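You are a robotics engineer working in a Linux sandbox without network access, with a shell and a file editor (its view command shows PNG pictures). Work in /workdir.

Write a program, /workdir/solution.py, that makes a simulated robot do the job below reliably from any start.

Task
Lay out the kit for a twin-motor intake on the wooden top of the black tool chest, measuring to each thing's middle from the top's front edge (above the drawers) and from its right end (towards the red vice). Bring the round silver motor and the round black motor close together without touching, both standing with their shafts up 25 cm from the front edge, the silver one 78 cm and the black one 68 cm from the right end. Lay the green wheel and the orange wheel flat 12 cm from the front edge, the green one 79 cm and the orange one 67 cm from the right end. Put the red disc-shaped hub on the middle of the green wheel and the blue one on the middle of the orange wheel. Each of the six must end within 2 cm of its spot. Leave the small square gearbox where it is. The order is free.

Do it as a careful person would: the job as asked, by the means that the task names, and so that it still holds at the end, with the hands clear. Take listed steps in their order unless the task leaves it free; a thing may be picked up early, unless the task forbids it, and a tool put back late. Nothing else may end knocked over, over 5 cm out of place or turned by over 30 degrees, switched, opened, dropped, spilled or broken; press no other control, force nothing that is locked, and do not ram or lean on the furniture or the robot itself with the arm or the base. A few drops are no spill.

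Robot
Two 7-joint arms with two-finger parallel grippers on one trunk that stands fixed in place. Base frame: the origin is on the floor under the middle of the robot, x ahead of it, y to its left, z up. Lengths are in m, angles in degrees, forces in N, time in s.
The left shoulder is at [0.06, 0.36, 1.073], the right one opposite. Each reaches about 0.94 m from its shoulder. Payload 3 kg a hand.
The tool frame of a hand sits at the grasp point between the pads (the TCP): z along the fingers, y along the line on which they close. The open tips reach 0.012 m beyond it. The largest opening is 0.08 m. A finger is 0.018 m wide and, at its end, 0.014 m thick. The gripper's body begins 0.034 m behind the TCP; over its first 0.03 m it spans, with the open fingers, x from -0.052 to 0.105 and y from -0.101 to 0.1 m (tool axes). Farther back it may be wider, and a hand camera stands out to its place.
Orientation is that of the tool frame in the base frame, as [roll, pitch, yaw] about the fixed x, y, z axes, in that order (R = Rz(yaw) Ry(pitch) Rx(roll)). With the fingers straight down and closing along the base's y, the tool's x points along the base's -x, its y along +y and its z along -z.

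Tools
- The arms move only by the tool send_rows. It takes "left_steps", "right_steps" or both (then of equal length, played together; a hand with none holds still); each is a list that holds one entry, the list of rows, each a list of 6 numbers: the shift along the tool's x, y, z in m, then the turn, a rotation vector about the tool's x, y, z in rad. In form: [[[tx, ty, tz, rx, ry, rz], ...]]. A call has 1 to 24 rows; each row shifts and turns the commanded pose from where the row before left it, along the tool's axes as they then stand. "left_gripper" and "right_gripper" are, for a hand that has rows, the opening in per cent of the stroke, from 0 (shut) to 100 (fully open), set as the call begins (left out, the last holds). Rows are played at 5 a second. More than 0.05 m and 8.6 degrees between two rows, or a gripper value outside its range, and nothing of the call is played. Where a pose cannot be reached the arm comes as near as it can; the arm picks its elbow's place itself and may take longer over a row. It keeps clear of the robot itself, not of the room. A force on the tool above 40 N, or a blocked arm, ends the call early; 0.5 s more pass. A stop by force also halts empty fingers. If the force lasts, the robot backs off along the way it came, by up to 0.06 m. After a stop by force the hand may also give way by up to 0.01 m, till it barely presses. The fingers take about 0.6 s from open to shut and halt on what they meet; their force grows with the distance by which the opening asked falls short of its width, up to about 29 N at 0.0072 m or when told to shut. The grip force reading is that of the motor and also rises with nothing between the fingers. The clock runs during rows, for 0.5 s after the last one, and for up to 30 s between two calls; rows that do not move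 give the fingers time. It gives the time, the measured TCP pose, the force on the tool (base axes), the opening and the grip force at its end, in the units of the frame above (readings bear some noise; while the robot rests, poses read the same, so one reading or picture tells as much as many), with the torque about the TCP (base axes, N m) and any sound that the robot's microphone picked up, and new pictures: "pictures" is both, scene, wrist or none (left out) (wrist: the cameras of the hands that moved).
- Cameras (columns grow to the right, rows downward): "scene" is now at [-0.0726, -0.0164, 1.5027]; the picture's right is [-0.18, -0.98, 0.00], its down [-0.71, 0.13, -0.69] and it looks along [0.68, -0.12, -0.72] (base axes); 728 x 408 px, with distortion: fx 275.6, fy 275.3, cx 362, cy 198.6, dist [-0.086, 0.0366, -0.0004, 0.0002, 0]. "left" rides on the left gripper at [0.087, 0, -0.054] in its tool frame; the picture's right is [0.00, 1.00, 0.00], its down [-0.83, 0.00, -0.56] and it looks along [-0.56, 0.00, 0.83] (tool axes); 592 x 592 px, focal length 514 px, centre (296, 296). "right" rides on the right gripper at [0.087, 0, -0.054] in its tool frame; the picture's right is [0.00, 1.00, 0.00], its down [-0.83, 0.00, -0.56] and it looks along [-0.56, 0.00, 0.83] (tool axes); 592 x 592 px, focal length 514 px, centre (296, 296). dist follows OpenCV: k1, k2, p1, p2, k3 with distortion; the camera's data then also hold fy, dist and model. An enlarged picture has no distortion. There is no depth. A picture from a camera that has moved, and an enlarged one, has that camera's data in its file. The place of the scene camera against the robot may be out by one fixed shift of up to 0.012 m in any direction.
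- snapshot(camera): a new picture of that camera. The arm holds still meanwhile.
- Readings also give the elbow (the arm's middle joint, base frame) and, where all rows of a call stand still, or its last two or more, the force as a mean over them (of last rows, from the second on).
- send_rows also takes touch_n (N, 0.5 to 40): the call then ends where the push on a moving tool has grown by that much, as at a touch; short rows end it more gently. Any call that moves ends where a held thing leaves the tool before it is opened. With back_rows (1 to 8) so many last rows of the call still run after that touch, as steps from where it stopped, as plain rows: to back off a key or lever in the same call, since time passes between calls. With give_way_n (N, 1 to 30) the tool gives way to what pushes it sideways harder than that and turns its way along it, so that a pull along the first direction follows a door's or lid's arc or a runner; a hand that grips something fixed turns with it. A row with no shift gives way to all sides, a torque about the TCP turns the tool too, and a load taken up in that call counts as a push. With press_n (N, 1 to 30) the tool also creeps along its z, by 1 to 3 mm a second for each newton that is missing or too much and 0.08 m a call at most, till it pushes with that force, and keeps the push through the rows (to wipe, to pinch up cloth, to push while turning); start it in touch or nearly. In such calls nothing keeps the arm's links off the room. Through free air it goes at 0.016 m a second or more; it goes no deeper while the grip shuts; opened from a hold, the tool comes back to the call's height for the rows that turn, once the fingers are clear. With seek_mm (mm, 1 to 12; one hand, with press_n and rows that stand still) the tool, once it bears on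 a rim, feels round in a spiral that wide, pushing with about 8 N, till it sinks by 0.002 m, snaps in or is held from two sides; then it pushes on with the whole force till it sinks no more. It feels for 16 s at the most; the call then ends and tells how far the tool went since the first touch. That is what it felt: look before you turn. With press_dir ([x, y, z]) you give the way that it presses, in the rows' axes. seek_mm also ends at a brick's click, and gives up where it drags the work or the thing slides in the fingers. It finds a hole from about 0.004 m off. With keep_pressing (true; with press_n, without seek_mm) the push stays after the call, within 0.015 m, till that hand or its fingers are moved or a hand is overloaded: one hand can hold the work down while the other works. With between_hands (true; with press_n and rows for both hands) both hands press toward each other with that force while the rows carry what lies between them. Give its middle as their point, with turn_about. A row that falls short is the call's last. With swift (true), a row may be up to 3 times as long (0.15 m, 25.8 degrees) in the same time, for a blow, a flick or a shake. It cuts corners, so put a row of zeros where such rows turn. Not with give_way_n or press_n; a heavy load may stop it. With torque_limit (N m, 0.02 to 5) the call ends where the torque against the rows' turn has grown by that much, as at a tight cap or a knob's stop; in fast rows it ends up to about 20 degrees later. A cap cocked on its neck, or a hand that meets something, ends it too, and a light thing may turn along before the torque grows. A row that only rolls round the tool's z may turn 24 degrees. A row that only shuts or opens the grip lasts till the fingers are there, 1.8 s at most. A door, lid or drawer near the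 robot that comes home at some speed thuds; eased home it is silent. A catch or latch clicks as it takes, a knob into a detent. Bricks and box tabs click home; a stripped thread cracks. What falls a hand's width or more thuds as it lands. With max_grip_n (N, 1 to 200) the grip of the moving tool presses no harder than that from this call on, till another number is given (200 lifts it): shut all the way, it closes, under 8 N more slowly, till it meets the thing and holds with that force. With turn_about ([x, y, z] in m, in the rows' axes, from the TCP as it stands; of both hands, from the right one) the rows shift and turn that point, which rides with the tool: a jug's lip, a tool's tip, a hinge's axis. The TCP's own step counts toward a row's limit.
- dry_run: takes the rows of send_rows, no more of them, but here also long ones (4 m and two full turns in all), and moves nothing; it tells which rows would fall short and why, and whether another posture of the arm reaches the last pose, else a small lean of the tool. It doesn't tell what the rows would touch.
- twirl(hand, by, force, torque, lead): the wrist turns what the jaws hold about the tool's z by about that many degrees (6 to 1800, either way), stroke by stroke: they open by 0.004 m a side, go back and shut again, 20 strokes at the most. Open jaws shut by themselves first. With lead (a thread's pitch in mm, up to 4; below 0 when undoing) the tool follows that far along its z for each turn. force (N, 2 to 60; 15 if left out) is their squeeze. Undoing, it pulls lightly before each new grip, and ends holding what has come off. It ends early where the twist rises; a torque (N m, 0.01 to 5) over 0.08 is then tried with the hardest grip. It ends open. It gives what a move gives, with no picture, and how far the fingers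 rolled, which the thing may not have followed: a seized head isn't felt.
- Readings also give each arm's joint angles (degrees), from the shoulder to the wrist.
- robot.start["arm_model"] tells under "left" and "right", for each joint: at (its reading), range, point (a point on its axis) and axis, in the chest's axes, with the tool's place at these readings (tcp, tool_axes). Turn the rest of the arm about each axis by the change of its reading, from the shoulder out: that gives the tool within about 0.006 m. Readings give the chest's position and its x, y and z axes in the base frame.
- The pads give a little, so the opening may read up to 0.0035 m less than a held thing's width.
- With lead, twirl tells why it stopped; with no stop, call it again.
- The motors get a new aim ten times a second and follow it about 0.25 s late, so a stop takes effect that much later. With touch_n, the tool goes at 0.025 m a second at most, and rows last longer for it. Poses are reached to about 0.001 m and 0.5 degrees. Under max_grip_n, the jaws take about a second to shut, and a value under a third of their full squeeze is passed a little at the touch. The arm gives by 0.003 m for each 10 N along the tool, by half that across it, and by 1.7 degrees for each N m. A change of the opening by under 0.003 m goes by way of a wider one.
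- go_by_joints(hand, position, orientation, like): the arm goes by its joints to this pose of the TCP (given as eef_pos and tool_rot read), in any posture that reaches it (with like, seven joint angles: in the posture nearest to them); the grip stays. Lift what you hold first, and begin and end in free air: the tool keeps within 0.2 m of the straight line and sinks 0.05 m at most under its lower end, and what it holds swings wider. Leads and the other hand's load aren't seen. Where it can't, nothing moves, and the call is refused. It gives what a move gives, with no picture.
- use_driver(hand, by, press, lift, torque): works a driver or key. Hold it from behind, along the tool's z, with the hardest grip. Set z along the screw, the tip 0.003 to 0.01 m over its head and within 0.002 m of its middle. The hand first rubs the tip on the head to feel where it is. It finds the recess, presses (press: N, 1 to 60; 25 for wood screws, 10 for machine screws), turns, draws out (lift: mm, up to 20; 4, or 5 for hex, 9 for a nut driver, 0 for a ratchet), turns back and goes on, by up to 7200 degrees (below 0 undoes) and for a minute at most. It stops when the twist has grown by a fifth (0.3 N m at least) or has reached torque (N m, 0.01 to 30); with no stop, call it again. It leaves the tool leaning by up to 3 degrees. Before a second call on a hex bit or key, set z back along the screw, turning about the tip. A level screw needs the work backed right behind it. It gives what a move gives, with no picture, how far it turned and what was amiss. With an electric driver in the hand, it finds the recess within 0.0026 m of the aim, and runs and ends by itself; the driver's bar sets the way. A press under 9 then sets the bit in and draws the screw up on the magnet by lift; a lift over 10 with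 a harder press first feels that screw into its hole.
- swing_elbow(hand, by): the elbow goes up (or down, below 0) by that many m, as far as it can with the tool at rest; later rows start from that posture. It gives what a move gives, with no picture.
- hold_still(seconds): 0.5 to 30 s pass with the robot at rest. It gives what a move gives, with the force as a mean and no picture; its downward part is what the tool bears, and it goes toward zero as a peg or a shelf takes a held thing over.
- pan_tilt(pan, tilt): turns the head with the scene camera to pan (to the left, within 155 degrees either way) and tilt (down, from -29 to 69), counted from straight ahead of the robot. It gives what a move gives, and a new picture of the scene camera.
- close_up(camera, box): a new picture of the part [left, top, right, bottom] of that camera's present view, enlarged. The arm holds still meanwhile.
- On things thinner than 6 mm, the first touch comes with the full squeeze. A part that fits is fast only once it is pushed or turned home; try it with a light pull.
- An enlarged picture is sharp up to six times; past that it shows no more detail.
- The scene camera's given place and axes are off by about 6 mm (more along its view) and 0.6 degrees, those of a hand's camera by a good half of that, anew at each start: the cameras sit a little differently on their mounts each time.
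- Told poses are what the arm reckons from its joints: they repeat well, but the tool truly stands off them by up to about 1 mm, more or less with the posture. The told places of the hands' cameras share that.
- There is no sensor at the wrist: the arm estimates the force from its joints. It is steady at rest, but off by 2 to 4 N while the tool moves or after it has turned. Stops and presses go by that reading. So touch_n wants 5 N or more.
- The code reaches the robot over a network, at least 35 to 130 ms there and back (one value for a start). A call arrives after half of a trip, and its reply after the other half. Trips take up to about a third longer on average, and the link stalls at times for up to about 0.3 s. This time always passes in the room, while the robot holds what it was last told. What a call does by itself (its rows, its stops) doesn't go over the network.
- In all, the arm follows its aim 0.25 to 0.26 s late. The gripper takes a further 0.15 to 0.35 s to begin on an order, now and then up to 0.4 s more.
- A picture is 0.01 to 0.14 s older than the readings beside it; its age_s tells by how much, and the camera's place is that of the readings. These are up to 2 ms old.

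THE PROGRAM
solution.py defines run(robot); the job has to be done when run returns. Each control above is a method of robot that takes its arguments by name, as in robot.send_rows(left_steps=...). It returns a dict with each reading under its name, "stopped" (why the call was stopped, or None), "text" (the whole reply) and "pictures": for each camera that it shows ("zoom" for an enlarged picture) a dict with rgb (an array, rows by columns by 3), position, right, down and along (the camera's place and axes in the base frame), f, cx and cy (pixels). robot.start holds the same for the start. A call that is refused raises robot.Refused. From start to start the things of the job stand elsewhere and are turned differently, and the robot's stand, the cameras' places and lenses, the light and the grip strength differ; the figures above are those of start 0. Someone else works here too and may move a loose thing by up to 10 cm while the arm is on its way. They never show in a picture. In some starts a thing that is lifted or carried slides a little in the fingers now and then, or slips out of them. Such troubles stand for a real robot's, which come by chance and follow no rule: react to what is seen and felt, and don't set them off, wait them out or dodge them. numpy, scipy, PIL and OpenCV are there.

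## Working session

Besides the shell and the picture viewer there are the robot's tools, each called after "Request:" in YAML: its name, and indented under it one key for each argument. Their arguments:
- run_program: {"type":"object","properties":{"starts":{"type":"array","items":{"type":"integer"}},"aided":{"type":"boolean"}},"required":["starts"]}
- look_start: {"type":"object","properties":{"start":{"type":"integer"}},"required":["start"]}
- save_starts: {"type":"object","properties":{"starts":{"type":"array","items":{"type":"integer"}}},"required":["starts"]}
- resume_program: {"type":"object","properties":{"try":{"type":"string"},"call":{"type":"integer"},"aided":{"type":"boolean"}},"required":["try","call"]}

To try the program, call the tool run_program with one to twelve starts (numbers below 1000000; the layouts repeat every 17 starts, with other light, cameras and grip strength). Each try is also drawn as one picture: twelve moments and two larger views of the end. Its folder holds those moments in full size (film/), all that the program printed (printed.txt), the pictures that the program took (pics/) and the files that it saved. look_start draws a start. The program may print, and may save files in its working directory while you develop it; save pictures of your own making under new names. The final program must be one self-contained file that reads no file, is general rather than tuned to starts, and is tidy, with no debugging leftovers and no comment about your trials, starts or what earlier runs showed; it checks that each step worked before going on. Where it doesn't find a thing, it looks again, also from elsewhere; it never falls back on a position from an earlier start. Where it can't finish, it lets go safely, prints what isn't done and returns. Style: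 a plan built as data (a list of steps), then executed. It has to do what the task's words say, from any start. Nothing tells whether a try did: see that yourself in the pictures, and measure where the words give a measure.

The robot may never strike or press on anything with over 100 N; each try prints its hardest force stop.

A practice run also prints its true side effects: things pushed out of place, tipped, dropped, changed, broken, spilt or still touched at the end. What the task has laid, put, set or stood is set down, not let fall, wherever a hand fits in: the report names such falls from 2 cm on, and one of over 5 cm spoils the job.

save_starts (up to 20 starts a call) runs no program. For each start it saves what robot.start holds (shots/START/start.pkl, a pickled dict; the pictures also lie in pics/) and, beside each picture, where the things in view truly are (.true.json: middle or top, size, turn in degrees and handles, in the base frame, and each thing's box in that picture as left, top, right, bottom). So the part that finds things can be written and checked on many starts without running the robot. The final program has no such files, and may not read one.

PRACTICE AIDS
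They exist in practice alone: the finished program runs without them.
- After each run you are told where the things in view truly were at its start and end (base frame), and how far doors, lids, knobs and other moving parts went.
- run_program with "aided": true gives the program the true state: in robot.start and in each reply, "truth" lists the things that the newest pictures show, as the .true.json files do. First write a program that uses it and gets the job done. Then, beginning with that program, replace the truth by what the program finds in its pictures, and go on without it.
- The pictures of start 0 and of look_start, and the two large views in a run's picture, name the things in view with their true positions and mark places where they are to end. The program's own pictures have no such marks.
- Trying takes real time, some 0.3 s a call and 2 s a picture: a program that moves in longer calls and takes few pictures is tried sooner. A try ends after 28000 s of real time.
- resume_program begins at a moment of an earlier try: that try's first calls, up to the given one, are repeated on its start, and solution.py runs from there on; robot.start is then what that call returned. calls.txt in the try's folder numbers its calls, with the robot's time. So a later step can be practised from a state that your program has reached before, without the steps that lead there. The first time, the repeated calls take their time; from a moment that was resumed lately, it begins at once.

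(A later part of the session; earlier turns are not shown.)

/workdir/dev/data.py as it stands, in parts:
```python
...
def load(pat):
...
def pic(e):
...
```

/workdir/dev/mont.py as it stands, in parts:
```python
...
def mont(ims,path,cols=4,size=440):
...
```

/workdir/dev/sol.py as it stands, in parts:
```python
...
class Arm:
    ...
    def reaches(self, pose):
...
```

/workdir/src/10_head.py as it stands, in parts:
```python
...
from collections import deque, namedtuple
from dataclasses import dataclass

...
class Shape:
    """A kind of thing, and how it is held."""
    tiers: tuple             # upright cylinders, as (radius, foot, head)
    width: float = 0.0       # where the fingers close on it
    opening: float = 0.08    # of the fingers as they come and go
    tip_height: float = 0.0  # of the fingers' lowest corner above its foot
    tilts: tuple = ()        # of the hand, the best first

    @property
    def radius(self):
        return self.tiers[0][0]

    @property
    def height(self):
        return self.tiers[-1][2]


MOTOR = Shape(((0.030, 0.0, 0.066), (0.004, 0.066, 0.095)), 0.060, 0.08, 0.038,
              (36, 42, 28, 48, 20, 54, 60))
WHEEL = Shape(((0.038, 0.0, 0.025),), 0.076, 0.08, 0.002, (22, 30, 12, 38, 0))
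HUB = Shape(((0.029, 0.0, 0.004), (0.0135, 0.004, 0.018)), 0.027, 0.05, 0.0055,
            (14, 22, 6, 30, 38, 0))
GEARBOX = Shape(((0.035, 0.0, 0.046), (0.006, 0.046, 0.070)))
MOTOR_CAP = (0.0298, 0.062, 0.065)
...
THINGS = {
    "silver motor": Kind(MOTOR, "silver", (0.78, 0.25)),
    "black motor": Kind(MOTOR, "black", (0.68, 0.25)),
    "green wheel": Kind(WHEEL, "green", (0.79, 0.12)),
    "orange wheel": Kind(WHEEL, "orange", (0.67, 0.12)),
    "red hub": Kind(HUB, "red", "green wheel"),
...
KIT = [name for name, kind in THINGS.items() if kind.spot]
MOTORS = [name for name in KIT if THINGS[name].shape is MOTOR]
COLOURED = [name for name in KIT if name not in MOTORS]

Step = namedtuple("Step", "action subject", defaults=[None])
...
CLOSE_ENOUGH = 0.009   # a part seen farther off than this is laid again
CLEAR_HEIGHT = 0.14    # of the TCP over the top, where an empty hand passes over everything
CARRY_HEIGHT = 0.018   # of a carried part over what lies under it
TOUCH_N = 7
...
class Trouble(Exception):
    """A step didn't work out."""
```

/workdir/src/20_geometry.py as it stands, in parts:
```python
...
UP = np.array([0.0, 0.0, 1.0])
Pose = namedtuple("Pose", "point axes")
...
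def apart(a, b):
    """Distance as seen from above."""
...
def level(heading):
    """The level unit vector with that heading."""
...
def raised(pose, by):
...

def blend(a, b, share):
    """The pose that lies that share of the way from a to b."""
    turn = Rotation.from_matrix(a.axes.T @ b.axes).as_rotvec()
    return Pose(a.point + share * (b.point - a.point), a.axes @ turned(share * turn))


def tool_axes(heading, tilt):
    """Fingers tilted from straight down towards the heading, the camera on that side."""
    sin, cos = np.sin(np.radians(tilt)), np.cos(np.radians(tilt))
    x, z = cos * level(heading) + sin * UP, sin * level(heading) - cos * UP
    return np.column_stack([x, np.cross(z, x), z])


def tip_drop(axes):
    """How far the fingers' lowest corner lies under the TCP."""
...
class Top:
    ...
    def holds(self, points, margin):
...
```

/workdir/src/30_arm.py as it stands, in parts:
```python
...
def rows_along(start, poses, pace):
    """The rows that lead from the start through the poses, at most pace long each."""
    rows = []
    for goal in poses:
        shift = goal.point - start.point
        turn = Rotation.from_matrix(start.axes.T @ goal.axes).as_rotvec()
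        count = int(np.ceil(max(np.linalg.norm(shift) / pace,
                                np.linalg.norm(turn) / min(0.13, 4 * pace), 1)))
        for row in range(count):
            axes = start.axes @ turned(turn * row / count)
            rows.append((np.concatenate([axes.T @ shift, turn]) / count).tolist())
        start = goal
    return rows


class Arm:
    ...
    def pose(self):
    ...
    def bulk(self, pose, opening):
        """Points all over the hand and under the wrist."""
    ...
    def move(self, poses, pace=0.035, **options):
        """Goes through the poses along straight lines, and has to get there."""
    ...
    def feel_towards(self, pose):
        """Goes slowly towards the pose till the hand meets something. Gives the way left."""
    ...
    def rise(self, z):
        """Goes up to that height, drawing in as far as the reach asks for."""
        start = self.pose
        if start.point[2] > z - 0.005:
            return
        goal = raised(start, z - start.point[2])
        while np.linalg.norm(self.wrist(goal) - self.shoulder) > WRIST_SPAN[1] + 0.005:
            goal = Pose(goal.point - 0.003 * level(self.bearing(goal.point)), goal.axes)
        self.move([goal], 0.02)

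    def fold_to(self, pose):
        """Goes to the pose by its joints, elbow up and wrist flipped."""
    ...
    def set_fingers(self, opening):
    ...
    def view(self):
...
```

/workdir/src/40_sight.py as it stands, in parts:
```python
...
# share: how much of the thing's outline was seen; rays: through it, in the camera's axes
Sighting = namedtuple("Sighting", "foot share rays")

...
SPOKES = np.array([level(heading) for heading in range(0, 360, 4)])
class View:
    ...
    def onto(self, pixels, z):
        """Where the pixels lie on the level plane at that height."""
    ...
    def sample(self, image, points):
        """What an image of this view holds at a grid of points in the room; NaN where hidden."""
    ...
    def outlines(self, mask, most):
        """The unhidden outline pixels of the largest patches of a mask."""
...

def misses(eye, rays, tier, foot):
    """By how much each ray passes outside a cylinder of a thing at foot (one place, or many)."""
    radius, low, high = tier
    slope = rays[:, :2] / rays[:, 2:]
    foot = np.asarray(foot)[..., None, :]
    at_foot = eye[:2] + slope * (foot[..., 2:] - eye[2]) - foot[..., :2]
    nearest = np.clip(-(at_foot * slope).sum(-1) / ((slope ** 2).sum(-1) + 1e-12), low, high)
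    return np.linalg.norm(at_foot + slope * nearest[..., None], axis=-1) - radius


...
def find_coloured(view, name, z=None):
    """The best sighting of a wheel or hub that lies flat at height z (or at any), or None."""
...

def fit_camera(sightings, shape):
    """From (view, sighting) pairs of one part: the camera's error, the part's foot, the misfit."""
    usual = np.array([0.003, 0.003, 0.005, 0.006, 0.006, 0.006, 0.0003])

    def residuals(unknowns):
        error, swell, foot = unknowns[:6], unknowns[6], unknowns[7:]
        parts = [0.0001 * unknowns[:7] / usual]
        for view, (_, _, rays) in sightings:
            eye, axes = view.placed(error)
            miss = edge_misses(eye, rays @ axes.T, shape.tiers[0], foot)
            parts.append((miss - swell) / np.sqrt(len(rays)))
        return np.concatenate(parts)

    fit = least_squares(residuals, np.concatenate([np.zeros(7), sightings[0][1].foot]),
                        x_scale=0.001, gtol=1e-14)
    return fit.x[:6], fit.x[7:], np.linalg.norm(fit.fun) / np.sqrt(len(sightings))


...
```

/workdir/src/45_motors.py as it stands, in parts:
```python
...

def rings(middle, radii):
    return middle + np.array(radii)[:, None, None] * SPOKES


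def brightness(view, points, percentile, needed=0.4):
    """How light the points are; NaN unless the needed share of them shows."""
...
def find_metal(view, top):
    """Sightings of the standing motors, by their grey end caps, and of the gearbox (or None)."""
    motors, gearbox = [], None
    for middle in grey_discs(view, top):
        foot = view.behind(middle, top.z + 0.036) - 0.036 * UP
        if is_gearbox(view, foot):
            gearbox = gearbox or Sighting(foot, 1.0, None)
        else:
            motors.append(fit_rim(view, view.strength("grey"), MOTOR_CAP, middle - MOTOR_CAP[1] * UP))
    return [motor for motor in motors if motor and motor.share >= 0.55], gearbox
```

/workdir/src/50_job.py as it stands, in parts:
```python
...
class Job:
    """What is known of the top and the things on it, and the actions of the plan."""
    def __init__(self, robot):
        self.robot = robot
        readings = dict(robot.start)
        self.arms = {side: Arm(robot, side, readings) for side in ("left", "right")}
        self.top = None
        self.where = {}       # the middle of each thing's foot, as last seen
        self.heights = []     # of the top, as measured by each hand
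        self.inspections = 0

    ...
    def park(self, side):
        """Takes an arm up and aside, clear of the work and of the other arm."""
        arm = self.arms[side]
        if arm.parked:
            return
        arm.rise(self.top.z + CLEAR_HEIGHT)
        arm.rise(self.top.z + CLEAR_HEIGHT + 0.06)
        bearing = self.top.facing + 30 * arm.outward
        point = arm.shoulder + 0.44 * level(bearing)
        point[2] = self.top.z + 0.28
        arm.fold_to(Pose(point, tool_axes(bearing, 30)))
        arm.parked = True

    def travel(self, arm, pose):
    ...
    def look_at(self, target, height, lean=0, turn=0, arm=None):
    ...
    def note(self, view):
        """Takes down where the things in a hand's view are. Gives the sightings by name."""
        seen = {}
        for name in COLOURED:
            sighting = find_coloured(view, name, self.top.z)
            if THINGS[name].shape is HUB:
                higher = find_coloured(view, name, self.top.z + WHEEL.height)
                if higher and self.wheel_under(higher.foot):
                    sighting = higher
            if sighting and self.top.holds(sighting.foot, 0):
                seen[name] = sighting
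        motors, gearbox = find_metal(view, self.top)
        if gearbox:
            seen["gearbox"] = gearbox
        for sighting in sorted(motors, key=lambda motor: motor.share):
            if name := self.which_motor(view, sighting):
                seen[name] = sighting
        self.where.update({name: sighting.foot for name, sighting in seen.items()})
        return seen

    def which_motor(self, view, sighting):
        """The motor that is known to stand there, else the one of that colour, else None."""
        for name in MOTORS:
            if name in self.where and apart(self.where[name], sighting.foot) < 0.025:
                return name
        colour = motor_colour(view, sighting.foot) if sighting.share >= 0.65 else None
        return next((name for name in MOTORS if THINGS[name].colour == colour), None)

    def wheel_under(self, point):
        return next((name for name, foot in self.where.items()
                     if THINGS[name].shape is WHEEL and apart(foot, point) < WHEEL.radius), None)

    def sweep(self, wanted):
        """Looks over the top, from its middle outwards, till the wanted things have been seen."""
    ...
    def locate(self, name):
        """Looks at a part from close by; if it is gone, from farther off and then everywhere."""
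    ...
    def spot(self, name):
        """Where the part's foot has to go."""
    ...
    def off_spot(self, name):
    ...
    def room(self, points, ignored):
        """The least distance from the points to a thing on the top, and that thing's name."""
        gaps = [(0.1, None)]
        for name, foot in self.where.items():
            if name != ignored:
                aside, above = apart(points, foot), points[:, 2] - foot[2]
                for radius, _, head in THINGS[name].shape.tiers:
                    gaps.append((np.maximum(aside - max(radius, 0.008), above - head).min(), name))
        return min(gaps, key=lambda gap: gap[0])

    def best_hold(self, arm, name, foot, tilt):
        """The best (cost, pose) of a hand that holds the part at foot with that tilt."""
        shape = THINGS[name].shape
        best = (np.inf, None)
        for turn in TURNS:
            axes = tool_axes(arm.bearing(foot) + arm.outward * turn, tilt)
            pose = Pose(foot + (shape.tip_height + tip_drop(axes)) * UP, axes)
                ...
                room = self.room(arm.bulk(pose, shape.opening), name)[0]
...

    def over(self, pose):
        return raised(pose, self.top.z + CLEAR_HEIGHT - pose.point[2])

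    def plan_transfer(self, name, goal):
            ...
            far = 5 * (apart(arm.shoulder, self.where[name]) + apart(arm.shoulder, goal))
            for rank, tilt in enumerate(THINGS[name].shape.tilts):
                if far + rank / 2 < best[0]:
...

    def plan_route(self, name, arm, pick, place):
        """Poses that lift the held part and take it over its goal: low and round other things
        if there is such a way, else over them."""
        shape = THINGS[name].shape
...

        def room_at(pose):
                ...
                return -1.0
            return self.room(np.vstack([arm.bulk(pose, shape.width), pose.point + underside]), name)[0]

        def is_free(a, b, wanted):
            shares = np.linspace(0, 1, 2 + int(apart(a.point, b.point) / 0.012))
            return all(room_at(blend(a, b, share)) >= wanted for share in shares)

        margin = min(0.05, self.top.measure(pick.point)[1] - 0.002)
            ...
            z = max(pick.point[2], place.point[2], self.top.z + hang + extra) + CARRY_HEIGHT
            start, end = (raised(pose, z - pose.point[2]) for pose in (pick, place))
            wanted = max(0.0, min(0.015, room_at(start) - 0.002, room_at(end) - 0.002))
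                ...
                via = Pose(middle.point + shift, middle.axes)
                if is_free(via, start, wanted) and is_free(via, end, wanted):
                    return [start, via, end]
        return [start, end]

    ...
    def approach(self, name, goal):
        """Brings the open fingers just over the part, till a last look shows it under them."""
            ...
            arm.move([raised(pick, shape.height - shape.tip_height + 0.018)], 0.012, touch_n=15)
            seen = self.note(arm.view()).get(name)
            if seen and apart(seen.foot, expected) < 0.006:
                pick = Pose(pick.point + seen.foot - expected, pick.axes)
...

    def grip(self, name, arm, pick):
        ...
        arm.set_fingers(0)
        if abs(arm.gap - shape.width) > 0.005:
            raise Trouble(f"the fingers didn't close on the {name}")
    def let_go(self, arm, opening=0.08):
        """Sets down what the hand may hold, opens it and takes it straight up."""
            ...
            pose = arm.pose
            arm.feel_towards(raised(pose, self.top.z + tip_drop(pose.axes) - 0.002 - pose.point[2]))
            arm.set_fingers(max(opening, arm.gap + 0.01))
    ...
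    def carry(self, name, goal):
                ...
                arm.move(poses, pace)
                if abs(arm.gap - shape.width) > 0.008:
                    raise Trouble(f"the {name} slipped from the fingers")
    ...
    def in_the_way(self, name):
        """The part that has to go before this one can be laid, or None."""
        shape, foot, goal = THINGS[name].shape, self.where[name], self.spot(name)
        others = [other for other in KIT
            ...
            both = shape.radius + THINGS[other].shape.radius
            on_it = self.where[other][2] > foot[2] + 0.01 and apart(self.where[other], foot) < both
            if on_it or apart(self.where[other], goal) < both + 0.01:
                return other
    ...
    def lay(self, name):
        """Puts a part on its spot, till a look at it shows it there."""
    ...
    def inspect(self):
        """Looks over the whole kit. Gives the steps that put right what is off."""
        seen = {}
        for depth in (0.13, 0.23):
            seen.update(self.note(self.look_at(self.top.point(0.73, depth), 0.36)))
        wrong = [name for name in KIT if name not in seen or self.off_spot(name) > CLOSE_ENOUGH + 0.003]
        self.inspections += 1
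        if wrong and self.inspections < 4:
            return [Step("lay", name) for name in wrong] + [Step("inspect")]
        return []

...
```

View /workdir/runs/010_start13/film.png

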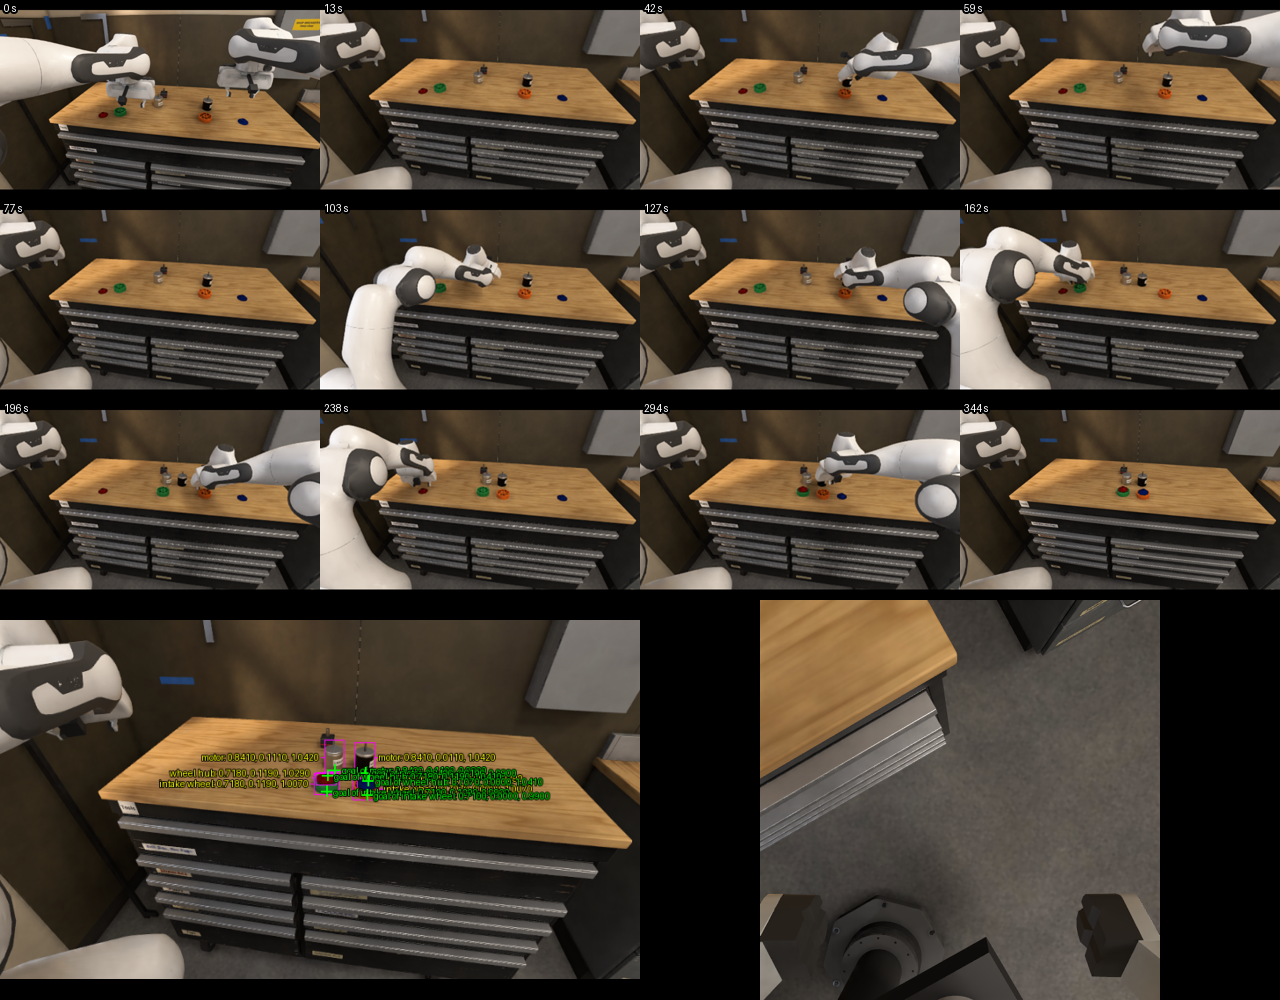

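```bash
cd /workdir && python3 - <<'EOF'
def sub(path,*pairs):
    s=open(path).read()
    for a,b in pairs:
        assert s.count(a)>=1,(path,a)
        s=s.replace(a,b)
    open(path,'w').write(s)
sub('src/10_head.py',
("    width: float = 0.0       # where the fingers close on it\n","    gaps: tuple = ()         # the least and the most between fingers that hold it\n"),
("0.095)), 0.060, 0.08, 0.038,","0.095)), (0.053, 0.065), 0.08, 0.038,"),
("0.025),), 0.076, 0.08,","0.025),), (0.069, 0.079), 0.08,"),
("0.018)), 0.027, 0.05, 0.0055,\n            (14, 22, 6, 30, 38, 0))\n","0.018)), (0.02, 0.032), 0.05, 0.0055,\n            (14, 22, 6, 30, 38, 0))\nLEANING_HUB = Shape(((0.029, 0.0, 0.05),), (0.015, 0.062), 0.08, 0.0055, HUB.tilts)\n"),
("CARRY_HEIGHT = 0.018 ","CARRY_HEIGHT = 0.016 "))
sub('src/30_arm.py',
('''        count = int(np.ceil(max(np.linalg.norm(shift) / pace,
                                np.linalg.norm(turn) / min(0.13, 4 * pace), 1)))''','''        count = int(max(np.linalg.norm(shift) / pace,
                        np.linalg.norm(turn) / min(0.13, 4 * pace)) + 0.9999)'''))
sub('src/40_sight.py',
('''Sighting = namedtuple("Sighting", "foot share rays")''','''Sighting = namedtuple("Sighting", "foot share rays leaning", defaults=[1.0, None, False])'''),
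("for view, (_, _, rays) in sightings:","for view, (_, _, rays, _) in sightings:"),
('''def misses(''','''def rings(middle, radii):
    return middle + np.array(radii)[:, None, None] * SPOKES


def misses('''),
('''def fit_camera(''','''def find_leaning(view, name, z):
    """A sighting of a hub in any posture on the plane at z, seen whole and from above, or None."""
    mask = view.mask(THINGS[name].colour)
    for outline in view.outlines(mask, 1):
        points = view.onto(outline, z + HUB.height)
        (x, y), radius = cv2.minEnclosingCircle(1000 * points[:, :2].astype(np.float32))
        middle = np.array([x / 1000, y / 1000, z + HUB.height])
        filled = view.sample(mask, rings(middle, (0.014, 0.02, 0.026, 0.034))).mean()
        if (abs(radius / 1000 - HUB.radius) < 0.005 and filled > 0.3
                and apart(middle, view.eye) < 0.6 * (view.eye[2] - z)):
            return Sighting(middle - HUB.height * UP, leaning=True)
    return None


def fit_camera('''))
sub('src/45_motors.py',('''def rings(middle, radii):
    return middle + np.array(radii)[:, None, None] * SPOKES


''',''),("Sighting(foot, 1.0, None)","Sighting(foot)"))
sub('src/50_job.py',
('''        self.heights = [] ''','''        self.leaning = {}     # whether it was leaning then
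        self.heights = [] '''),
('''        bearing = self.top.facing + 30 * arm.outward
        point = arm.shoulder + 0.44 * level(bearing)
        point[2] = self.top.z + 0.28
        arm.fold_to(Pose(point, tool_axes(bearing, 30)))
        arm.parked = True
''','''        for aside, out in ((30, 0.44), (45, 0.5), (20, 0.55)):
            bearing = self.top.facing + aside * arm.outward
            point = np.append((arm.shoulder + out * level(bearing))[:2], self.top.z + 0.28)
            with suppress(self.robot.Refused):
                arm.fold_to(Pose(point, tool_axes(bearing, 30)))
                arm.parked = True
                return
        raise Trouble(f"the {side} arm can't be taken aside")
'''),
('''        seen = {}
        for name in COLOURED:
            sighting = find_coloured(view, name, self.top.z)
            if THINGS[name].shape is HUB:
                higher = find_coloured(view, name, self.top.z + WHEEL.height)
                if higher and self.wheel_under(higher.foot):
                    sighting = higher
            if sighting and self.top.holds(sighting.foot, 0):
                seen[name] = sighting
        motors, gearbox = find_metal(view, self.top)
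        if gearbox:
            seen["gearbox"] = gearbox
        for sighting in sorted(motors, key=lambda motor: motor.share):
            if name := self.which_motor(view, sighting):
                seen[name] = sighting
        self.where.update({name: sighting.foot for name, sighting in seen.items()})
        return seen
''','''        seen = {}

        def take_down(name, sighting):
            if name and sighting and self.top.holds(sighting.foot, 0):
                seen[name] = sighting
                self.where[name], self.leaning[name] = sighting.foot, sighting.leaning

        for name in WHEELS:
            take_down(name, find_coloured(view, name, self.top.z))
        for name in HUBS:
            take_down(name, self.find_hub(view, name))
        motors, gearbox = find_metal(view, self.top)
        take_down("gearbox", gearbox)
        for motor in sorted(motors, key=lambda motor: motor.share):
            take_down(self.which_motor(view, motor), motor)
        return seen

    def find_hub(self, view, name):
        """A sighting of a hub: flat on a wheel, flat on the top or leaning. Or None."""
        def to_wheel(sighting):
            return min((apart(self.where[wheel], sighting.foot) - WHEEL.radius
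                        for wheel in WHEELS if wheel in self.where), default=1)

        high = find_coloured(view, name, self.top.z + WHEEL.height)
        if high and to_wheel(high) < 0:
            return high
        low = find_coloured(view, name, self.top.z)
        if low and to_wheel(low) > HUB.radius:
            return low
        return find_leaning(view, name, self.top.z)
'''),
('''    def wheel_under(self, point):
        return next((name for name, foot in self.where.items()
                     if THINGS[name].shape is WHEEL and apart(foot, point) < WHEEL.radius), None)
''','''    def shape(self, name):
        return LEANING_HUB if self.leaning.get(name) else THINGS[name].shape
'''),
("in THINGS[name].shape.tiers:","in self.shape(name).tiers:"),
("enumerate(THINGS[name].shape.tilts)","enumerate(self.shape(name).tilts)"),
("        shape = THINGS[name].shape\n","        shape = self.shape(name)\n"),
('''        """Poses that lift the held part and take it over its goal: low and round other things
        if there is such a way, else over them."""''','''        """Poses that lift the held part and take it over its goal, round other things if there
        is such a way. It stays low, so that it can't fall far, and rises only where it has to."""'''),
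('''            return self.room(np.vstack([arm.bulk(pose, shape.width), pose.point + underside]), name)[0]

        def is_free(a, b, wanted):
            shares = np.linspace(0, 1, 2 + int(apart(a.point, b.point) / 0.012))
            return all(room_at(blend(a, b, share)) >= wanted for share in shares)
''','''            bulk = np.vstack([arm.bulk(pose, shape.gaps[1]), pose.point + underside])
            return self.room(bulk, name)[0]

        def kept_low(way):
            route = []
            for leg in zip(way, way[1:]):
                low = [at_height(pose, self.top.z + hang + CARRY_HEIGHT) for pose in leg]
                route += low if min(map(room_at, low)) > 0.015 else leg
            return route
'''),
('''            start, end = (raised(pose, z - pose.point[2]) for pose in (pick, place))''','''            start, end = at_height(pick, z), at_height(place, z)'''),
('''                if is_free(via, start, wanted) and is_free(via, end, wanted):
                    return [start, via, end]
''','''                if room_at(via) >= wanted:
                    way = poses_between(start, via) + poses_between(via, end)
                    if all(room_at(pose) >= wanted for pose in way):
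                        return kept_low(way)
'''),
("        return raised(pose, self.top.z + CLEAR_HEIGHT - pose.point[2])","        return at_height(pose, self.top.z + CLEAR_HEIGHT)"),
("arm.feel_towards(raised(pose, self.top.z + tip_drop(pose.axes) - 0.002 - pose.point[2]))","arm.feel_towards(at_height(pose, self.top.z + tip_drop(pose.axes) - 0.002))"),
('''            seen = self.note(arm.view()).get(name)
''','''            if shape is LEANING_HUB:
                return transfer
            seen = self.note(arm.view()).get(name)
'''),
("        if abs(arm.gap - shape.width) > 0.005:","        if not shape.gaps[0] < arm.gap < shape.gaps[1]:"),
("                if abs(arm.gap - shape.width) > 0.008:","                if not shape.gaps[0] < arm.gap < shape.gaps[1]:"),
('''        """The part that has to go before this one can be laid, or None."""
''','''        """The part that has to be set aside before this one can be laid, or None."""
        if self.leaning.get(name):
            return name
'''),
('''            on_it = self.where[other][2] > foot[2] + 0.01 and apart(self.where[other], foot) < both
''','''            on_it = other in HUBS and apart(self.where[other], foot) < both
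'''),
('''        """Looks over the whole kit. Gives the steps that put right what is off."""
        seen = {}
        for depth in (0.13, 0.23):
            seen.update(self.note(self.look_at(self.top.point(0.73, depth), 0.36)))
        wrong = [name for name in KIT if name not in seen or self.off_spot(name) > CLOSE_ENOUGH + 0.003]
        self.inspections += 1
        if wrong and self.inspections < 4:
            return [Step("lay", name) for name in wrong] + [Step("inspect")]
''','''        """Looks afresh at the whole kit. Gives the steps that put right what is off."""
        self.where.clear()
        for parts, lean in ((MOTORS, 30), (WHEELS, 0)):
            middle = np.mean([self.spot(name) for name in parts], axis=0)
            self.note(self.look_at(middle, 0.33, lean))
        wrong = [name for name in KIT if self.off_spot(name) > CLOSE_ENOUGH + 0.003]
        self.inspections += 1
        if wrong and self.inspections < 4:
            return [Step("survey")] + [Step("lay", name) for name in KIT] + [Step("inspect")]
'''),
('''        wrong = [name for name in KIT if self.off_spot(name) > CLOSE_ENOUGH + 0.003]
        self.inspections += 1
        if wrong and self.inspections < 4:''','''        self.inspections += 1
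        if max(map(self.off_spot, KIT)) > CLOSE_ENOUGH + 0.003 and self.inspections < 4:'''))
sub('src/10_head.py',
('''MOTORS = [name for name in KIT if THINGS[name].shape is MOTOR]
COLOURED = [name for name in KIT if name not in MOTORS]''','''MOTORS, WHEELS, HUBS = ([name for name in KIT if THINGS[name].shape is shape]
                        for shape in (MOTOR, WHEEL, HUB))
COLOURED = WHEELS + HUBS'''),
("from dataclasses","from contextlib import suppress\nfrom dataclasses"))
sub('src/20_geometry.py',
('''def blend(''','''def at_height(pose, z):
    return raised(pose, z - pose.point[2])


def blend('''),
('''def tool_axes(''','''def poses_between(a, b, spacing=0.016):
    shares = np.linspace(0, 1, 2 + int(apart(a.point, b.point) / spacing))
    return [blend(a, b, share) for share in shares]


def tool_axes('''))
sub('src/30_arm.py',("goal = raised(start, z - start.point[2])","goal = at_height(start, z)"))
EOF
cat > dev/x_lean.py <<'EOF'

# sabotage: drop hubs over the wheels' rims
_bp=build_plan
def build_plan():
    return _bp()[:-1]+[Step("drop",k+1) for k in range(10)]+[Step("inspect")]
def _drop(s,k):
    rng=np.random.default_rng(k+int(1e4*abs(s.robot.start['left_eef_pos'][0])))
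    name=HUBS[k%2]; s.lay(name); w=s.where[THINGS[name].spot]
    d=[.039,.042,.045,.048,.051,.054,.057,.060,.063,.066][k-1]; h=s.top.facing+(1 if name=='red hub' else -1)*rng.uniform(60,150)
    arm,pick,place=s.approach(name,s.spot(name)); s.grip(name,arm,pick)
    up=raised(pick,CARRY_HEIGHT); arm.move([up,Pose(up.point+d*level(h),up.axes)],0.012)
    arm.set_fingers(0.05); s.where[name]=np.append(arm.pose.point[:2],s.top.z); s.let_go(arm)
    T=s.robot.truth; n0=s.robot.n
    try: s.locate(name)
    finally: print(k,name,'d',d,'-> dist %.3f tilt %d'%(apart(T[name],T[THINGS[name].spot]),T[name][3]),'leaning',s.leaning.get(name),'err %.0f'%(1000*apart(T[name],s.where.get(name,UP))),'call',n0)
    s.lay(name)
    print('     laid after',s.robot.n-n0,'calls: off %.0f tilt %d, wheel off %.0f'%(1000*apart(T[name],T[THINGS[name].spot]),T[name][3],1000*apart(T[THINGS[name].spot],s.spot(THINGS[name].spot))))
Job.drop=_drop
EOF
./build.sh dev dev/x_lean.py
```

```text
(no output)
```

Request:
run_program:
  starts: [2,11]
  aided: true

```text
start 2: the program ran to its end; ended at 1605 s after 816 calls; force stops 0; side effects: none; picture: runs/011_start2/film.png
truly, at the start (base frame, m): motor middle [0.868, 0.174, 1.042], turned 146.0 degrees; tool chest top top [0.85, -0.03, 0.995], turned -90.0 degrees; motor middle [0.828, -0.258, 1.042], turned 30.0 degrees; intake wheel middle [0.743, 0.269, 1.007], turned -61.0 degrees; intake wheel middle [0.706, -0.19, 1.007], turned -91.0 degrees; wheel hub middle [0.729, 0.128, 1.004], turned 174.0 degrees; wheel hub middle [0.643, -0.422, 1.004], turned 118.0 degrees
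truly, at the end (base frame, m): motor middle [0.793, 0.013, 1.042], turned 134.0 degrees; tool chest top top [0.85, -0.03, 0.995], turned -90.0 degrees; motor middle [0.793, -0.087, 1.042], turned 55.0 degrees; intake wheel middle [0.663, 0.021, 1.007], turned -82.0 degrees; intake wheel middle [0.661, -0.098, 1.007], turned -82.0 degrees; wheel hub middle [0.666, 0.02, 1.029], turned 129.0 degrees; wheel hub middle [0.685, -0.156, 1.016], turned 121.0 degrees
truly, parts that move: drill bits drawer slides from 0 (shut) to 408 (open) mm: 0 at the start, 0 to 0 on the way, 0 at the end; screwdrivers drawer slides from 0 (shut) to 408 (open) mm: 0 at the start, 0 to 0 on the way, 0 at the end; wrenches drawer slides from 0 (shut) to 408 (open) mm: 0 at the start, 0 to 0 on the way, 0 at the end
 of the way; looking again
blue hub: the blue hub can't be moved out of the way; looking again
blue hub: the blue hub can't be moved out of the way; looking again
blue hub: the blue hub can't be moved out of the way; looking again
blue hub: the blue hub can't be moved out of the way; looking again
blue hub: the blue hub can't be moved out of the way; looking again
blue hub: the blue hub can't be moved out of the way; looking again
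Step 'drop' failed: the blue hub didn't get to its spot
10 red hub d 0.066 -> dist 0.069 tilt 0 leaning False err 0 call 619
     laid after 23 calls: off 3 tilt 0, wheel off 2
blue hub: the blue hub can't be moved out of the way; looking again
blue hub: the blue hub can't be moved out of the way; looking again
blue hub: the blue hub can't be moved out of the way; looking again
blue hub: the blue hub can't be moved out of the way; looking again
blue hub: the blue hub can't be moved out of the way; looking again
blue hub: the blue hub can't be moved out of the way; looking again
blue hub: the blue hub can't be moved out of the way; looking again
Step 'lay' failed: the blue hub didn't get to its spot
blue hub: the blue hub can't be moved out of the way; looking again
blue hub: the blue hub can't be moved out of the way; looking again
blue hub: the blue hub can't be moved out of the way; looking again
blue hub: the blue hub can't be moved out of the way; looking again
blue hub: the blue hub can't be moved out of the way; looking again
blue hub: the blue hub can't be moved out of the way; looking again
blue hub: the blue hub can't be moved out of the way; looking again
Step 'lay' failed: the blue hub didn't get to its spot
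blue hub: the blue hub can't be moved out of the way; looking again
blue hub: the blue hub can't be moved out of the way; looking again
blue hub: the blue hub can't be moved out of the way; looking again
blue hub: the blue hub can't be moved out of the way; looking again
blue hub: the blue hub can't be moved out of the way; looking again
blue hub: the blue hub can't be moved out of the way; looking again
blue hub: the blue hub can't be moved out of the way; looking again
Step 'lay' failed: the blue hub didn't get to its spot
Done: the silver motor lies 1 mm from its spot
Done: the black motor lies 1 mm from its spot
Done: the green wheel lies 2 mm from its spot
Done: the orange wheel lies 1 mm from its spot
Done: the red hub lies 3 mm from its spot
Not done: the blue hub isn't on its spot
  cpu 383 s, 245 pictures

start 11: the program ran to its end; ended at 1561 s after 788 calls; force stops 0; side effects: hub tipped; picture: runs/011_start11/film.png
truly, at the start (base frame, m): motor middle [0.845, 0.307, 1.042], turned 93.0 degrees; tool chest top top [0.9, 0.02, 0.995], turned -90.0 degrees; motor middle [0.824, -0.208, 1.042], turned -99.0 degrees; intake wheel middle [0.739, 0.171, 1.007], turned -99.0 degrees; intake wheel middle [0.701, -0.324, 1.007], turned 110.0 degrees; wheel hub middle [0.703, 0.36, 1.004], turned -123.0 degrees; wheel hub middle [0.684, -0.168, 1.004], turned 172.0 degrees
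truly, at the end (base frame, m): motor middle [0.843, 0.06, 1.042], turned 68.0 degrees; tool chest top top [0.9, 0.02, 0.995], turned -90.0 degrees; motor middle [0.841, -0.039, 1.042], turned -76.0 degrees; intake wheel middle [0.713, 0.07, 1.007], turned -108.0 degrees; intake wheel middle [0.71, -0.048, 1.007], turned 144.0 degrees; wheel hub middle [0.713, 0.07, 1.029], turned -69.0 degrees; wheel hub middle [0.693, -0.095, 1.021], turned 165.0 degrees
truly, parts that move: drill bits drawer slides from 0 (shut) to 408 (open) mm: 0 at the start, 0 to 0 on the way, 0 at the end; wrenches drawer slides from 0 (shut) to 408 (open) mm: 0 at the start, 0 to 0 on the way, 0 at the end; screwdrivers drawer slides from 0 (shut) to 408 (open) mm: 0 at the start, 0 to 0 on the way, 0 at the end
t of the way; looking again
blue hub: the blue hub can't be moved out of the way; looking again
blue hub: the blue hub can't be moved out of the way; looking again
blue hub: the blue hub can't be moved out of the way; looking again
blue hub: the blue hub can't be moved out of the way; looking again
blue hub: the blue hub can't be moved out of the way; looking again
blue hub: the blue hub can't be moved out of the way; looking again
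Step 'drop' failed: the blue hub didn't get to its spot
10 red hub d 0.066 -> dist 0.067 tilt 0 leaning True err 0 call 568
     laid after 41 calls: off 0 tilt 0, wheel off 2
blue hub: the blue hub can't be moved out of the way; looking again
blue hub: the blue hub can't be moved out of the way; looking again
blue hub: the blue hub can't be moved out of the way; looking again
blue hub: the blue hub can't be moved out of the way; looking again
blue hub: the blue hub can't be moved out of the way; looking again
blue hub: the blue hub can't be moved out of the way; looking again
blue hub: the blue hub can't be moved out of the way; looking again
Step 'lay' failed: the blue hub didn't get to its spot
blue hub: the blue hub can't be moved out of the way; looking again
blue hub: the blue hub can't be moved out of the way; looking again
blue hub: the blue hub can't be moved out of the way; looking again
blue hub: the blue hub can't be moved out of the way; looking again
blue hub: the blue hub can't be moved out of the way; looking again
blue hub: the blue hub can't be moved out of the way; looking again
blue hub: the blue hub can't be moved out of the way; looking again
Step 'lay' failed: the blue hub didn't get to its spot
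blue hub: the blue hub can't be moved out of the way; looking again
blue hub: the blue hub can't be moved out of the way; looking again
blue hub: the blue hub can't be moved out of the way; looking again
blue hub: the blue hub can't be moved out of the way; looking again
blue hub: the blue hub can't be moved out of the way; looking again
blue hub: the blue hub can't be moved out of the way; looking again
blue hub: the blue hub can't be moved out of the way; looking again
Step 'lay' failed: the blue hub didn't get to its spot
Done: the silver motor lies 2 mm from its spot
Done: the black motor lies 1 mm from its spot
Done: the green wheel lies 2 mm from its spot
Done: the orange wheel lies 1 mm from its spot
Done: the red hub lies 1 mm from its spot
Not done: the blue hub isn't on its spot
  cpu 400 s, 249 pictures
```

```bash
cd /workdir; for s in 2 11; do uniq -c runs/011_start$s/printed.txt | cut -c5-150 | grep -v "Done\|cal \|Step"; done; cat > /tmp/a.py <<'EOF'
import sys; sys.path.insert(0,'/workdir/dev')
from data import *
ims=[]
for e in load('011*'):
    if e['chain'].endswith('locate<_drop'): ims.append((e['tag'],pic(e)['rgb'][120:472,120:472]))
mont(ims,'/tmp/s.png',6,220)
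EOF
python3 /tmp/a.py
```

```text
  1   top [ 0.5422 -0.7679  0.9955] 0.03
  1 1 blue hub d 0.039 -> dist 0.053 tilt 37 leaning True err 3 call 174
  1      laid after 45 calls: off 1 tilt 0, wheel off 1
  1 2 red hub d 0.042 -> dist 0.055 tilt 34 leaning True err 4 call 234
  1      laid after 41 calls: off 2 tilt 0, wheel off 2
  1 3 blue hub d 0.045 -> dist 0.051 tilt 41 leaning True err 6 call 290
  1      laid after 40 calls: off 1 tilt 0, wheel off 1
  1 4 red hub d 0.048 -> dist 0.053 tilt 36 leaning True err 3 call 345
  1      laid after 40 calls: off 1 tilt 0, wheel off 2
  1 5 blue hub d 0.051 -> dist 0.063 tilt 28 leaning True err 3 call 400
  7 blue hub: the blue hub can't be moved out of the way; looking again
  1 6 red hub d 0.054 -> dist 0.063 tilt 28 leaning True err 2 call 448
  1      laid after 39 calls: off 2 tilt 0, wheel off 2
  7 blue hub: the blue hub can't be moved out of the way; looking again
  1 8 red hub d 0.06 -> dist 0.066 tilt 0 leaning True err 0 call 533
  1      laid after 40 calls: off 1 tilt 0, wheel off 2
  7 blue hub: the blue hub can't be moved out of the way; looking again
  1 10 red hub d 0.066 -> dist 0.069 tilt 0 leaning False err 0 call 619
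  1      laid after 23 calls: off 3 tilt 0, wheel off 2
  7 blue hub: the blue hub can't be moved out of the way; looking again
  7 blue hub: the blue hub can't be moved out of the way; looking again
  7 blue hub: the blue hub can't be moved out of the way; looking again
  1 Not done: the blue hub isn't on its spot
  1   cpu 383 s, 245 pictures
  1   top [ 0.5903 -0.7192  0.9952] -0.05
  1 1 blue hub d 0.039 -> dist 0.053 tilt 36 leaning True err 3 call 184
  1      laid after 40 calls: off 2 tilt 0, wheel off 1
  1 2 red hub d 0.042 -> dist 0.054 tilt 38 leaning True err 5 call 239
  1      laid after 41 calls: off 1 tilt 0, wheel off 1
  1 3 blue hub d 0.045 -> dist 0.050 tilt 41 leaning True err 4 call 295
  7 blue hub: the blue hub can't be moved out of the way; looking again
  1 4 red hub d 0.048 -> dist 0.049 tilt 42 leaning True err 6 call 343
  1      laid after 40 calls: off 0 tilt 0, wheel off 2
  7 blue hub: the blue hub can't be moved out of the way; looking again
  1 6 red hub d 0.054 -> dist 0.067 tilt 0 leaning False err 1 call 429
  1      laid after 23 calls: off 1 tilt 0, wheel off 2
  7 blue hub: the blue hub can't be moved out of the way; looking again
  1 8 red hub d 0.06 -> dist 0.071 tilt 0 leaning False err 1 call 498
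  1      laid after 24 calls: off 2 tilt 0, wheel off 2
  7 blue hub: the blue hub can't be moved out of the way; looking again
  1 10 red hub d 0.066 -> dist 0.067 tilt 0 leaning True err 0 call 568
  1      laid after 41 calls: off 0 tilt 0, wheel off 2
  7 blue hub: the blue hub can't be moved out of the way; looking again
  7 blue hub: the blue hub can't be moved out of the way; looking again
  7 blue hub: the blue hub can't be moved out of the way; looking again
  1 Not done: the blue hub isn't on its spot
  1   cpu 400 s, 249 pictures
```

View /tmp/s.png

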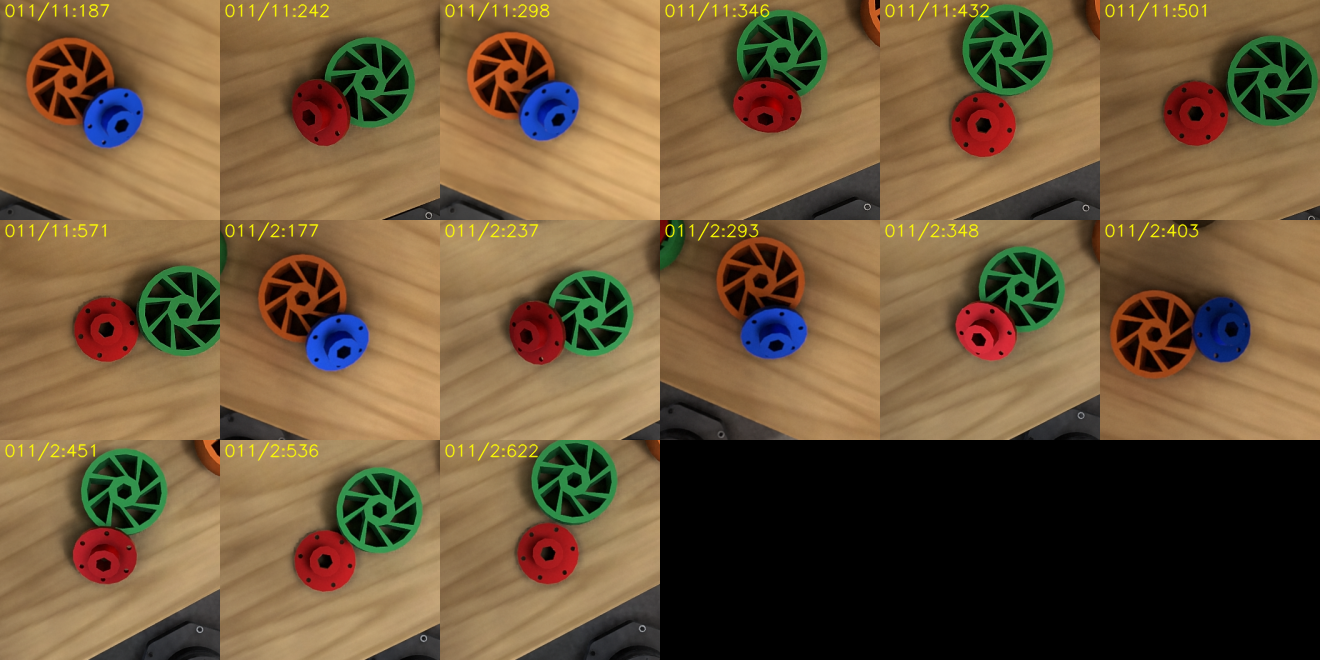

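```bash
cd /workdir && cat > dev/offjob.py <<'EOF'
import sys; sys.path.insert(0,'/workdir/dev')
from data import *
class R:
    start=pickle.load(open('/workdir/shots/0/start.pkl','rb')); Refused=RuntimeError
def job(where,top,leaning={}):
    j=S.Job(R); j.top=top; j.where=dict(where); j.leaning=dict(leaning); return j
EOF
cat > /tmp/a.py <<'EOF'
import sys; sys.path.insert(0,'/workdir/dev')
from offjob import *
for r,n in (('011_start11',303),('011_start2',408)):
    e=[e for e in load(r) if e['n']>=n][0]
    j=job(e['where'],e['ftop'],{'blue hub':True}); print({k:v.round(3) for k,v in j.where.items()})
    f=j.where['blue hub']; sh=S.LEANING_HUB
    for arm in j.arms.values():
        for tilt in (0,14,30,45):
            row=[]
            for turn in sorted(S.TURNS):
                ax=S.tool_axes(arm.bearing(f)+arm.outward*turn,tilt); p=S.Pose(f+(sh.tip_height+S.tip_drop(ax))*S.UP,ax)
                g,w=j.room(arm.bulk(p,.08),'blue hub'); row.append(f"{turn}:{g*1000:.0f}{w[0]}{'' if arm.reaches(p) and arm.reaches(j.over(p)) else 'X'}")
            print(arm.side,tilt,' '.join(row))
EOF
python3 /tmp/a.py
```

```text
{'orange wheel': array([ 0.71 , -0.05 ,  0.995]), 'black motor': array([ 0.84 , -0.041,  0.995]), 'blue hub': array([ 0.695, -0.092,  0.995]), 'gearbox': array([0.979, 0.101, 0.995]), 'green wheel': array([0.713, 0.07 , 0.995]), 'red hub': array([0.714, 0.071, 1.02 ]), 'silver motor': array([0.843, 0.059, 0.995])}
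left 0 -24:-17oX -12:-20oX 0:-20oX 15:-20oX 30:-20oX 45:-20oX 60:-14oX 75:-4oX 90:5oX 105:14oX
left 14 -24:-14o -12:-20o 0:-20o 15:-20o 30:-20o 45:-17o 60:-15oX 75:-6oX 90:4oX 105:14oX
left 30 -24:-13o -12:-19o 0:-20o 15:-20o 30:-20o 45:-17o 60:-14o 75:-8oX 90:3oX 105:13oX
left 45 -24:-12o -12:-15o 0:-20o 15:-20o 30:-20o 45:-18o 60:-12o 75:-7o 90:2oX 105:12oX
right 0 -24:1o -12:-7o 0:-15o 15:-20o 30:-20o 45:-20o 60:-20o 75:-20o 90:-12o 105:-2o
right 14 -24:-1o -12:-9o 0:-15o 15:-17o 30:-20o 45:-20o 60:-20o 75:-20o 90:-11o 105:-2o
right 30 -24:-2o -12:-11o 0:-14o 15:-17o 30:-20o 45:-20o 60:-20o 75:-15o 90:-9o 105:-2o
right 45 -24:-3o -12:-8o 0:-13o 15:-19o 30:-20o 45:-20o 60:-20o 75:-14o 90:-10o 105:-17o
{'orange wheel': array([ 0.661, -0.099,  0.996]), 'blue hub': array([ 0.685, -0.153,  0.996]), 'black motor': array([ 0.793, -0.088,  0.996]), 'gearbox': array([0.974, 0.014, 0.996]), 'green wheel': array([0.663, 0.021, 0.996]), 'red hub': array([0.663, 0.021, 1.021]), 'silver motor': array([0.792, 0.013, 0.996])}
left 0 -24:-5bX -12:-5bX 0:-11bX 15:-3oX 30:-15oX 45:-20oX 60:-20oX 75:-20oX 90:-19oX 105:-6oX
left 14 -24:-5bX -12:-5bX 0:-4bX 15:-3oX 30:-12oX 45:-20oX 60:-20oX 75:-19oX 90:-16oX 105:-9oX
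left 30 -24:-5b -12:-1b 0:-1o 15:-3o 30:-11o 45:-20o 60:-20oX 75:-20oX 90:-14oX 105:-11oX
left 45 -24:-17o -12:-17o 0:-17o 15:-17o 30:-10o 45:-18o 60:-20o 75:-20oX 90:-15oX 105:-8oX
right 0 -24:-20o -12:-20o 0:-20o 15:-20o 30:-13o 45:-2b 60:-10b 75:-4b 90:-8b 105:-14b
right 14 -24:-18o -12:-20o 0:-20o 15:-20o 30:-12o 45:-2o 60:-4b 75:-4b 90:-8b 105:-19b
right 30 -24:-17o -12:-20o 0:-20o 15:-20o 30:-9o 45:-2o 60:-1o 75:-4b 90:-8b 105:-19b
right 45 -24:-20o -12:-20o 0:-20o 15:-16o 30:-11o 45:-17o 60:-17o 75:-17o 90:-17o 105:-19b
```

```bash
cd /workdir && python3 -c "
import pickle
s=pickle.load(open('shots/0/start.pkl','rb'))
for k in ('left','right'): print(s['arm_model'][k]['range'])
"; grep "calibrate" runs/011_start2/trace.txt | grep -v snap | cut -c1-190 | sed 's/ F\[[^]]*\]//'; cat runs/01[01]*/trace.txt | python3 -c "
import sys,re,numpy as np
Q={'l':[],'r':[]}
for l in sys.stdin:
    m=re.search(r' ([lr]) t[\d.]+ .* q(\[[^]]*\])',l)
    if m: Q[m[1]].append(eval(m[2]))
for k in Q: print(k,np.percentile(Q[k],[0,1,50,99,100],axis=0))
"
```

```text
[[-164.0, 164.0], [-99.0, 99.0], [-164.0, 164.0], [6.0, 174.0], [-164.0, 164.0], [-33.0, 179.0], [-209.0, 119.0]]
[[-164.0, 164.0], [-99.0, 99.0], [-164.0, 164.0], [6.0, 174.0], [-164.0, 164.0], [-33.0, 179.0], [-209.0, 119.0]]
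6 move<swing<travel<look_at<calibrate l t16.2 [0.7053, 0.2742, 1.2612] [179.6, -33.9, -7.3] g0.08 0.0 q[-4, -2, 12, 105, 1, 42, -180]  
8 move<swing<travel<look_at<calibrate l t21.2 [0.7095, 0.3321, 1.1314] [-179.7, -33.9, -29.5] g0.08 0.1 q[100, -43, -88, 114, -45, 39, -180]  
10 move<swing<travel<look_at<calibrate l t23.7 [0.7764, 0.2681, 1.1584] [179.8, -9.7, -7.2] g0.08 0.0 q[144, -41, -113, 71, -40, 80, -161]  
12 move<swing<travel<look_at<calibrate l t26.3 [0.6386, 0.2851, 1.1349] [179.8, -53.9, -7.1] g0.08 0.1 q[56, -11, -57, 133, -79, 0, -112]  
14 move<swing<travel<look_at<calibrate l t28.8 [0.6996, 0.2179, 1.1307] [-179.6, -34.4, 18.9] g0.08 0.1 q[70, 7, -56, 114, -22, 34, -130]  
16 move<swing<travel<look_at<calibrate l t31.6 [0.7247, 0.2323, 1.1311] [-180.0, -33.8, 67.5] g0.08 0.0 q[64, 30, -57, 88, -8, 67, -97]  
18 move<rise<park<travel<look_at<calibrate l t33.9 [0.7242, 0.2321, 1.1969] [179.9, -33.8, 67.5] g0.08 0.0 q[62, 29, -57, 80, -9, 75, -100]  
19 fold_to<park<travel<look_at<calibrate l t37.2 [0.4436, 0.5742, 1.2761] [-179.9, -29.9, 29.1] g0.08 0.1 q[-26, -38, -2, 134, -2, 53, -178]  
20 move<swing<travel<look_at<calibrate r t41.3 [0.667, -0.1991, 1.2616] [180.0, -34.0, 14.6] g0.08 0.1 q[0, -6, 14, 110, 2, 42, -181]  
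22 move<swing<travel<look_at<calibrate r t46.0 [0.6669, -0.1832, 1.143] [179.8, -34.3, 43.2] g0.08 0.1 q[110, -49, -81, 116, -52, 44, -176]  
24 move<swing<travel<look_at<calibrate r t48.6 [0.7409, -0.1848, 1.1682] [179.9, -9.1, 14.4] g0.08 0.0 q[146, -41, -106, 75, -43, 81, -159]  
26 move<swing<travel<look_at<calibrate r t51.3 [0.6099, -0.2184, 1.1445] [-179.4, -54.2, 14.3] g0.08 0.0 q[72, -22, -63, 135, -86, 8, -111]  
28 move<swing<travel<look_at<calibrate r t53.9 [0.6778, -0.2192, 1.1421] [180.0, -34.4, -19.2] g0.08 0.0 q[89, 0, -74, 117, -31, 37, -124]  
30 move<swing<travel<look_at<calibrate r t56.5 [0.6843, -0.1562, 1.1418] [179.9, -34.3, -60.5] g0.08 0.0 q[80, 30, -66, 93, -6, 67, -98]  
l [[ -95.   -44.  -113.    50.   -83.    -9.  -210. ]
 [ -29.5  -38.   -62.    59.   -57.     0.  -204.5]
 [   2.    14.    19.   108.    -7.    40.  -176. ]
 [  84.    45.    64.5  136.5   11.    84.   -75. ]
 [ 159.    49.   105.   143.    34.    94.   -61. ]]
r [[-128.    -76.   -150.     46.    -88.    -11.   -209.  ]
 [ -55.43  -53.   -108.81   68.19  -66.      5.   -204.81]
 [   2.     -1.     16.    114.     -3.     35.   -178.  ]
 [ 135.     43.     29.    159.81   12.     72.   -110.19]
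 [ 158.     47.    137.    164.     40.     89.    -73.  ]]
```

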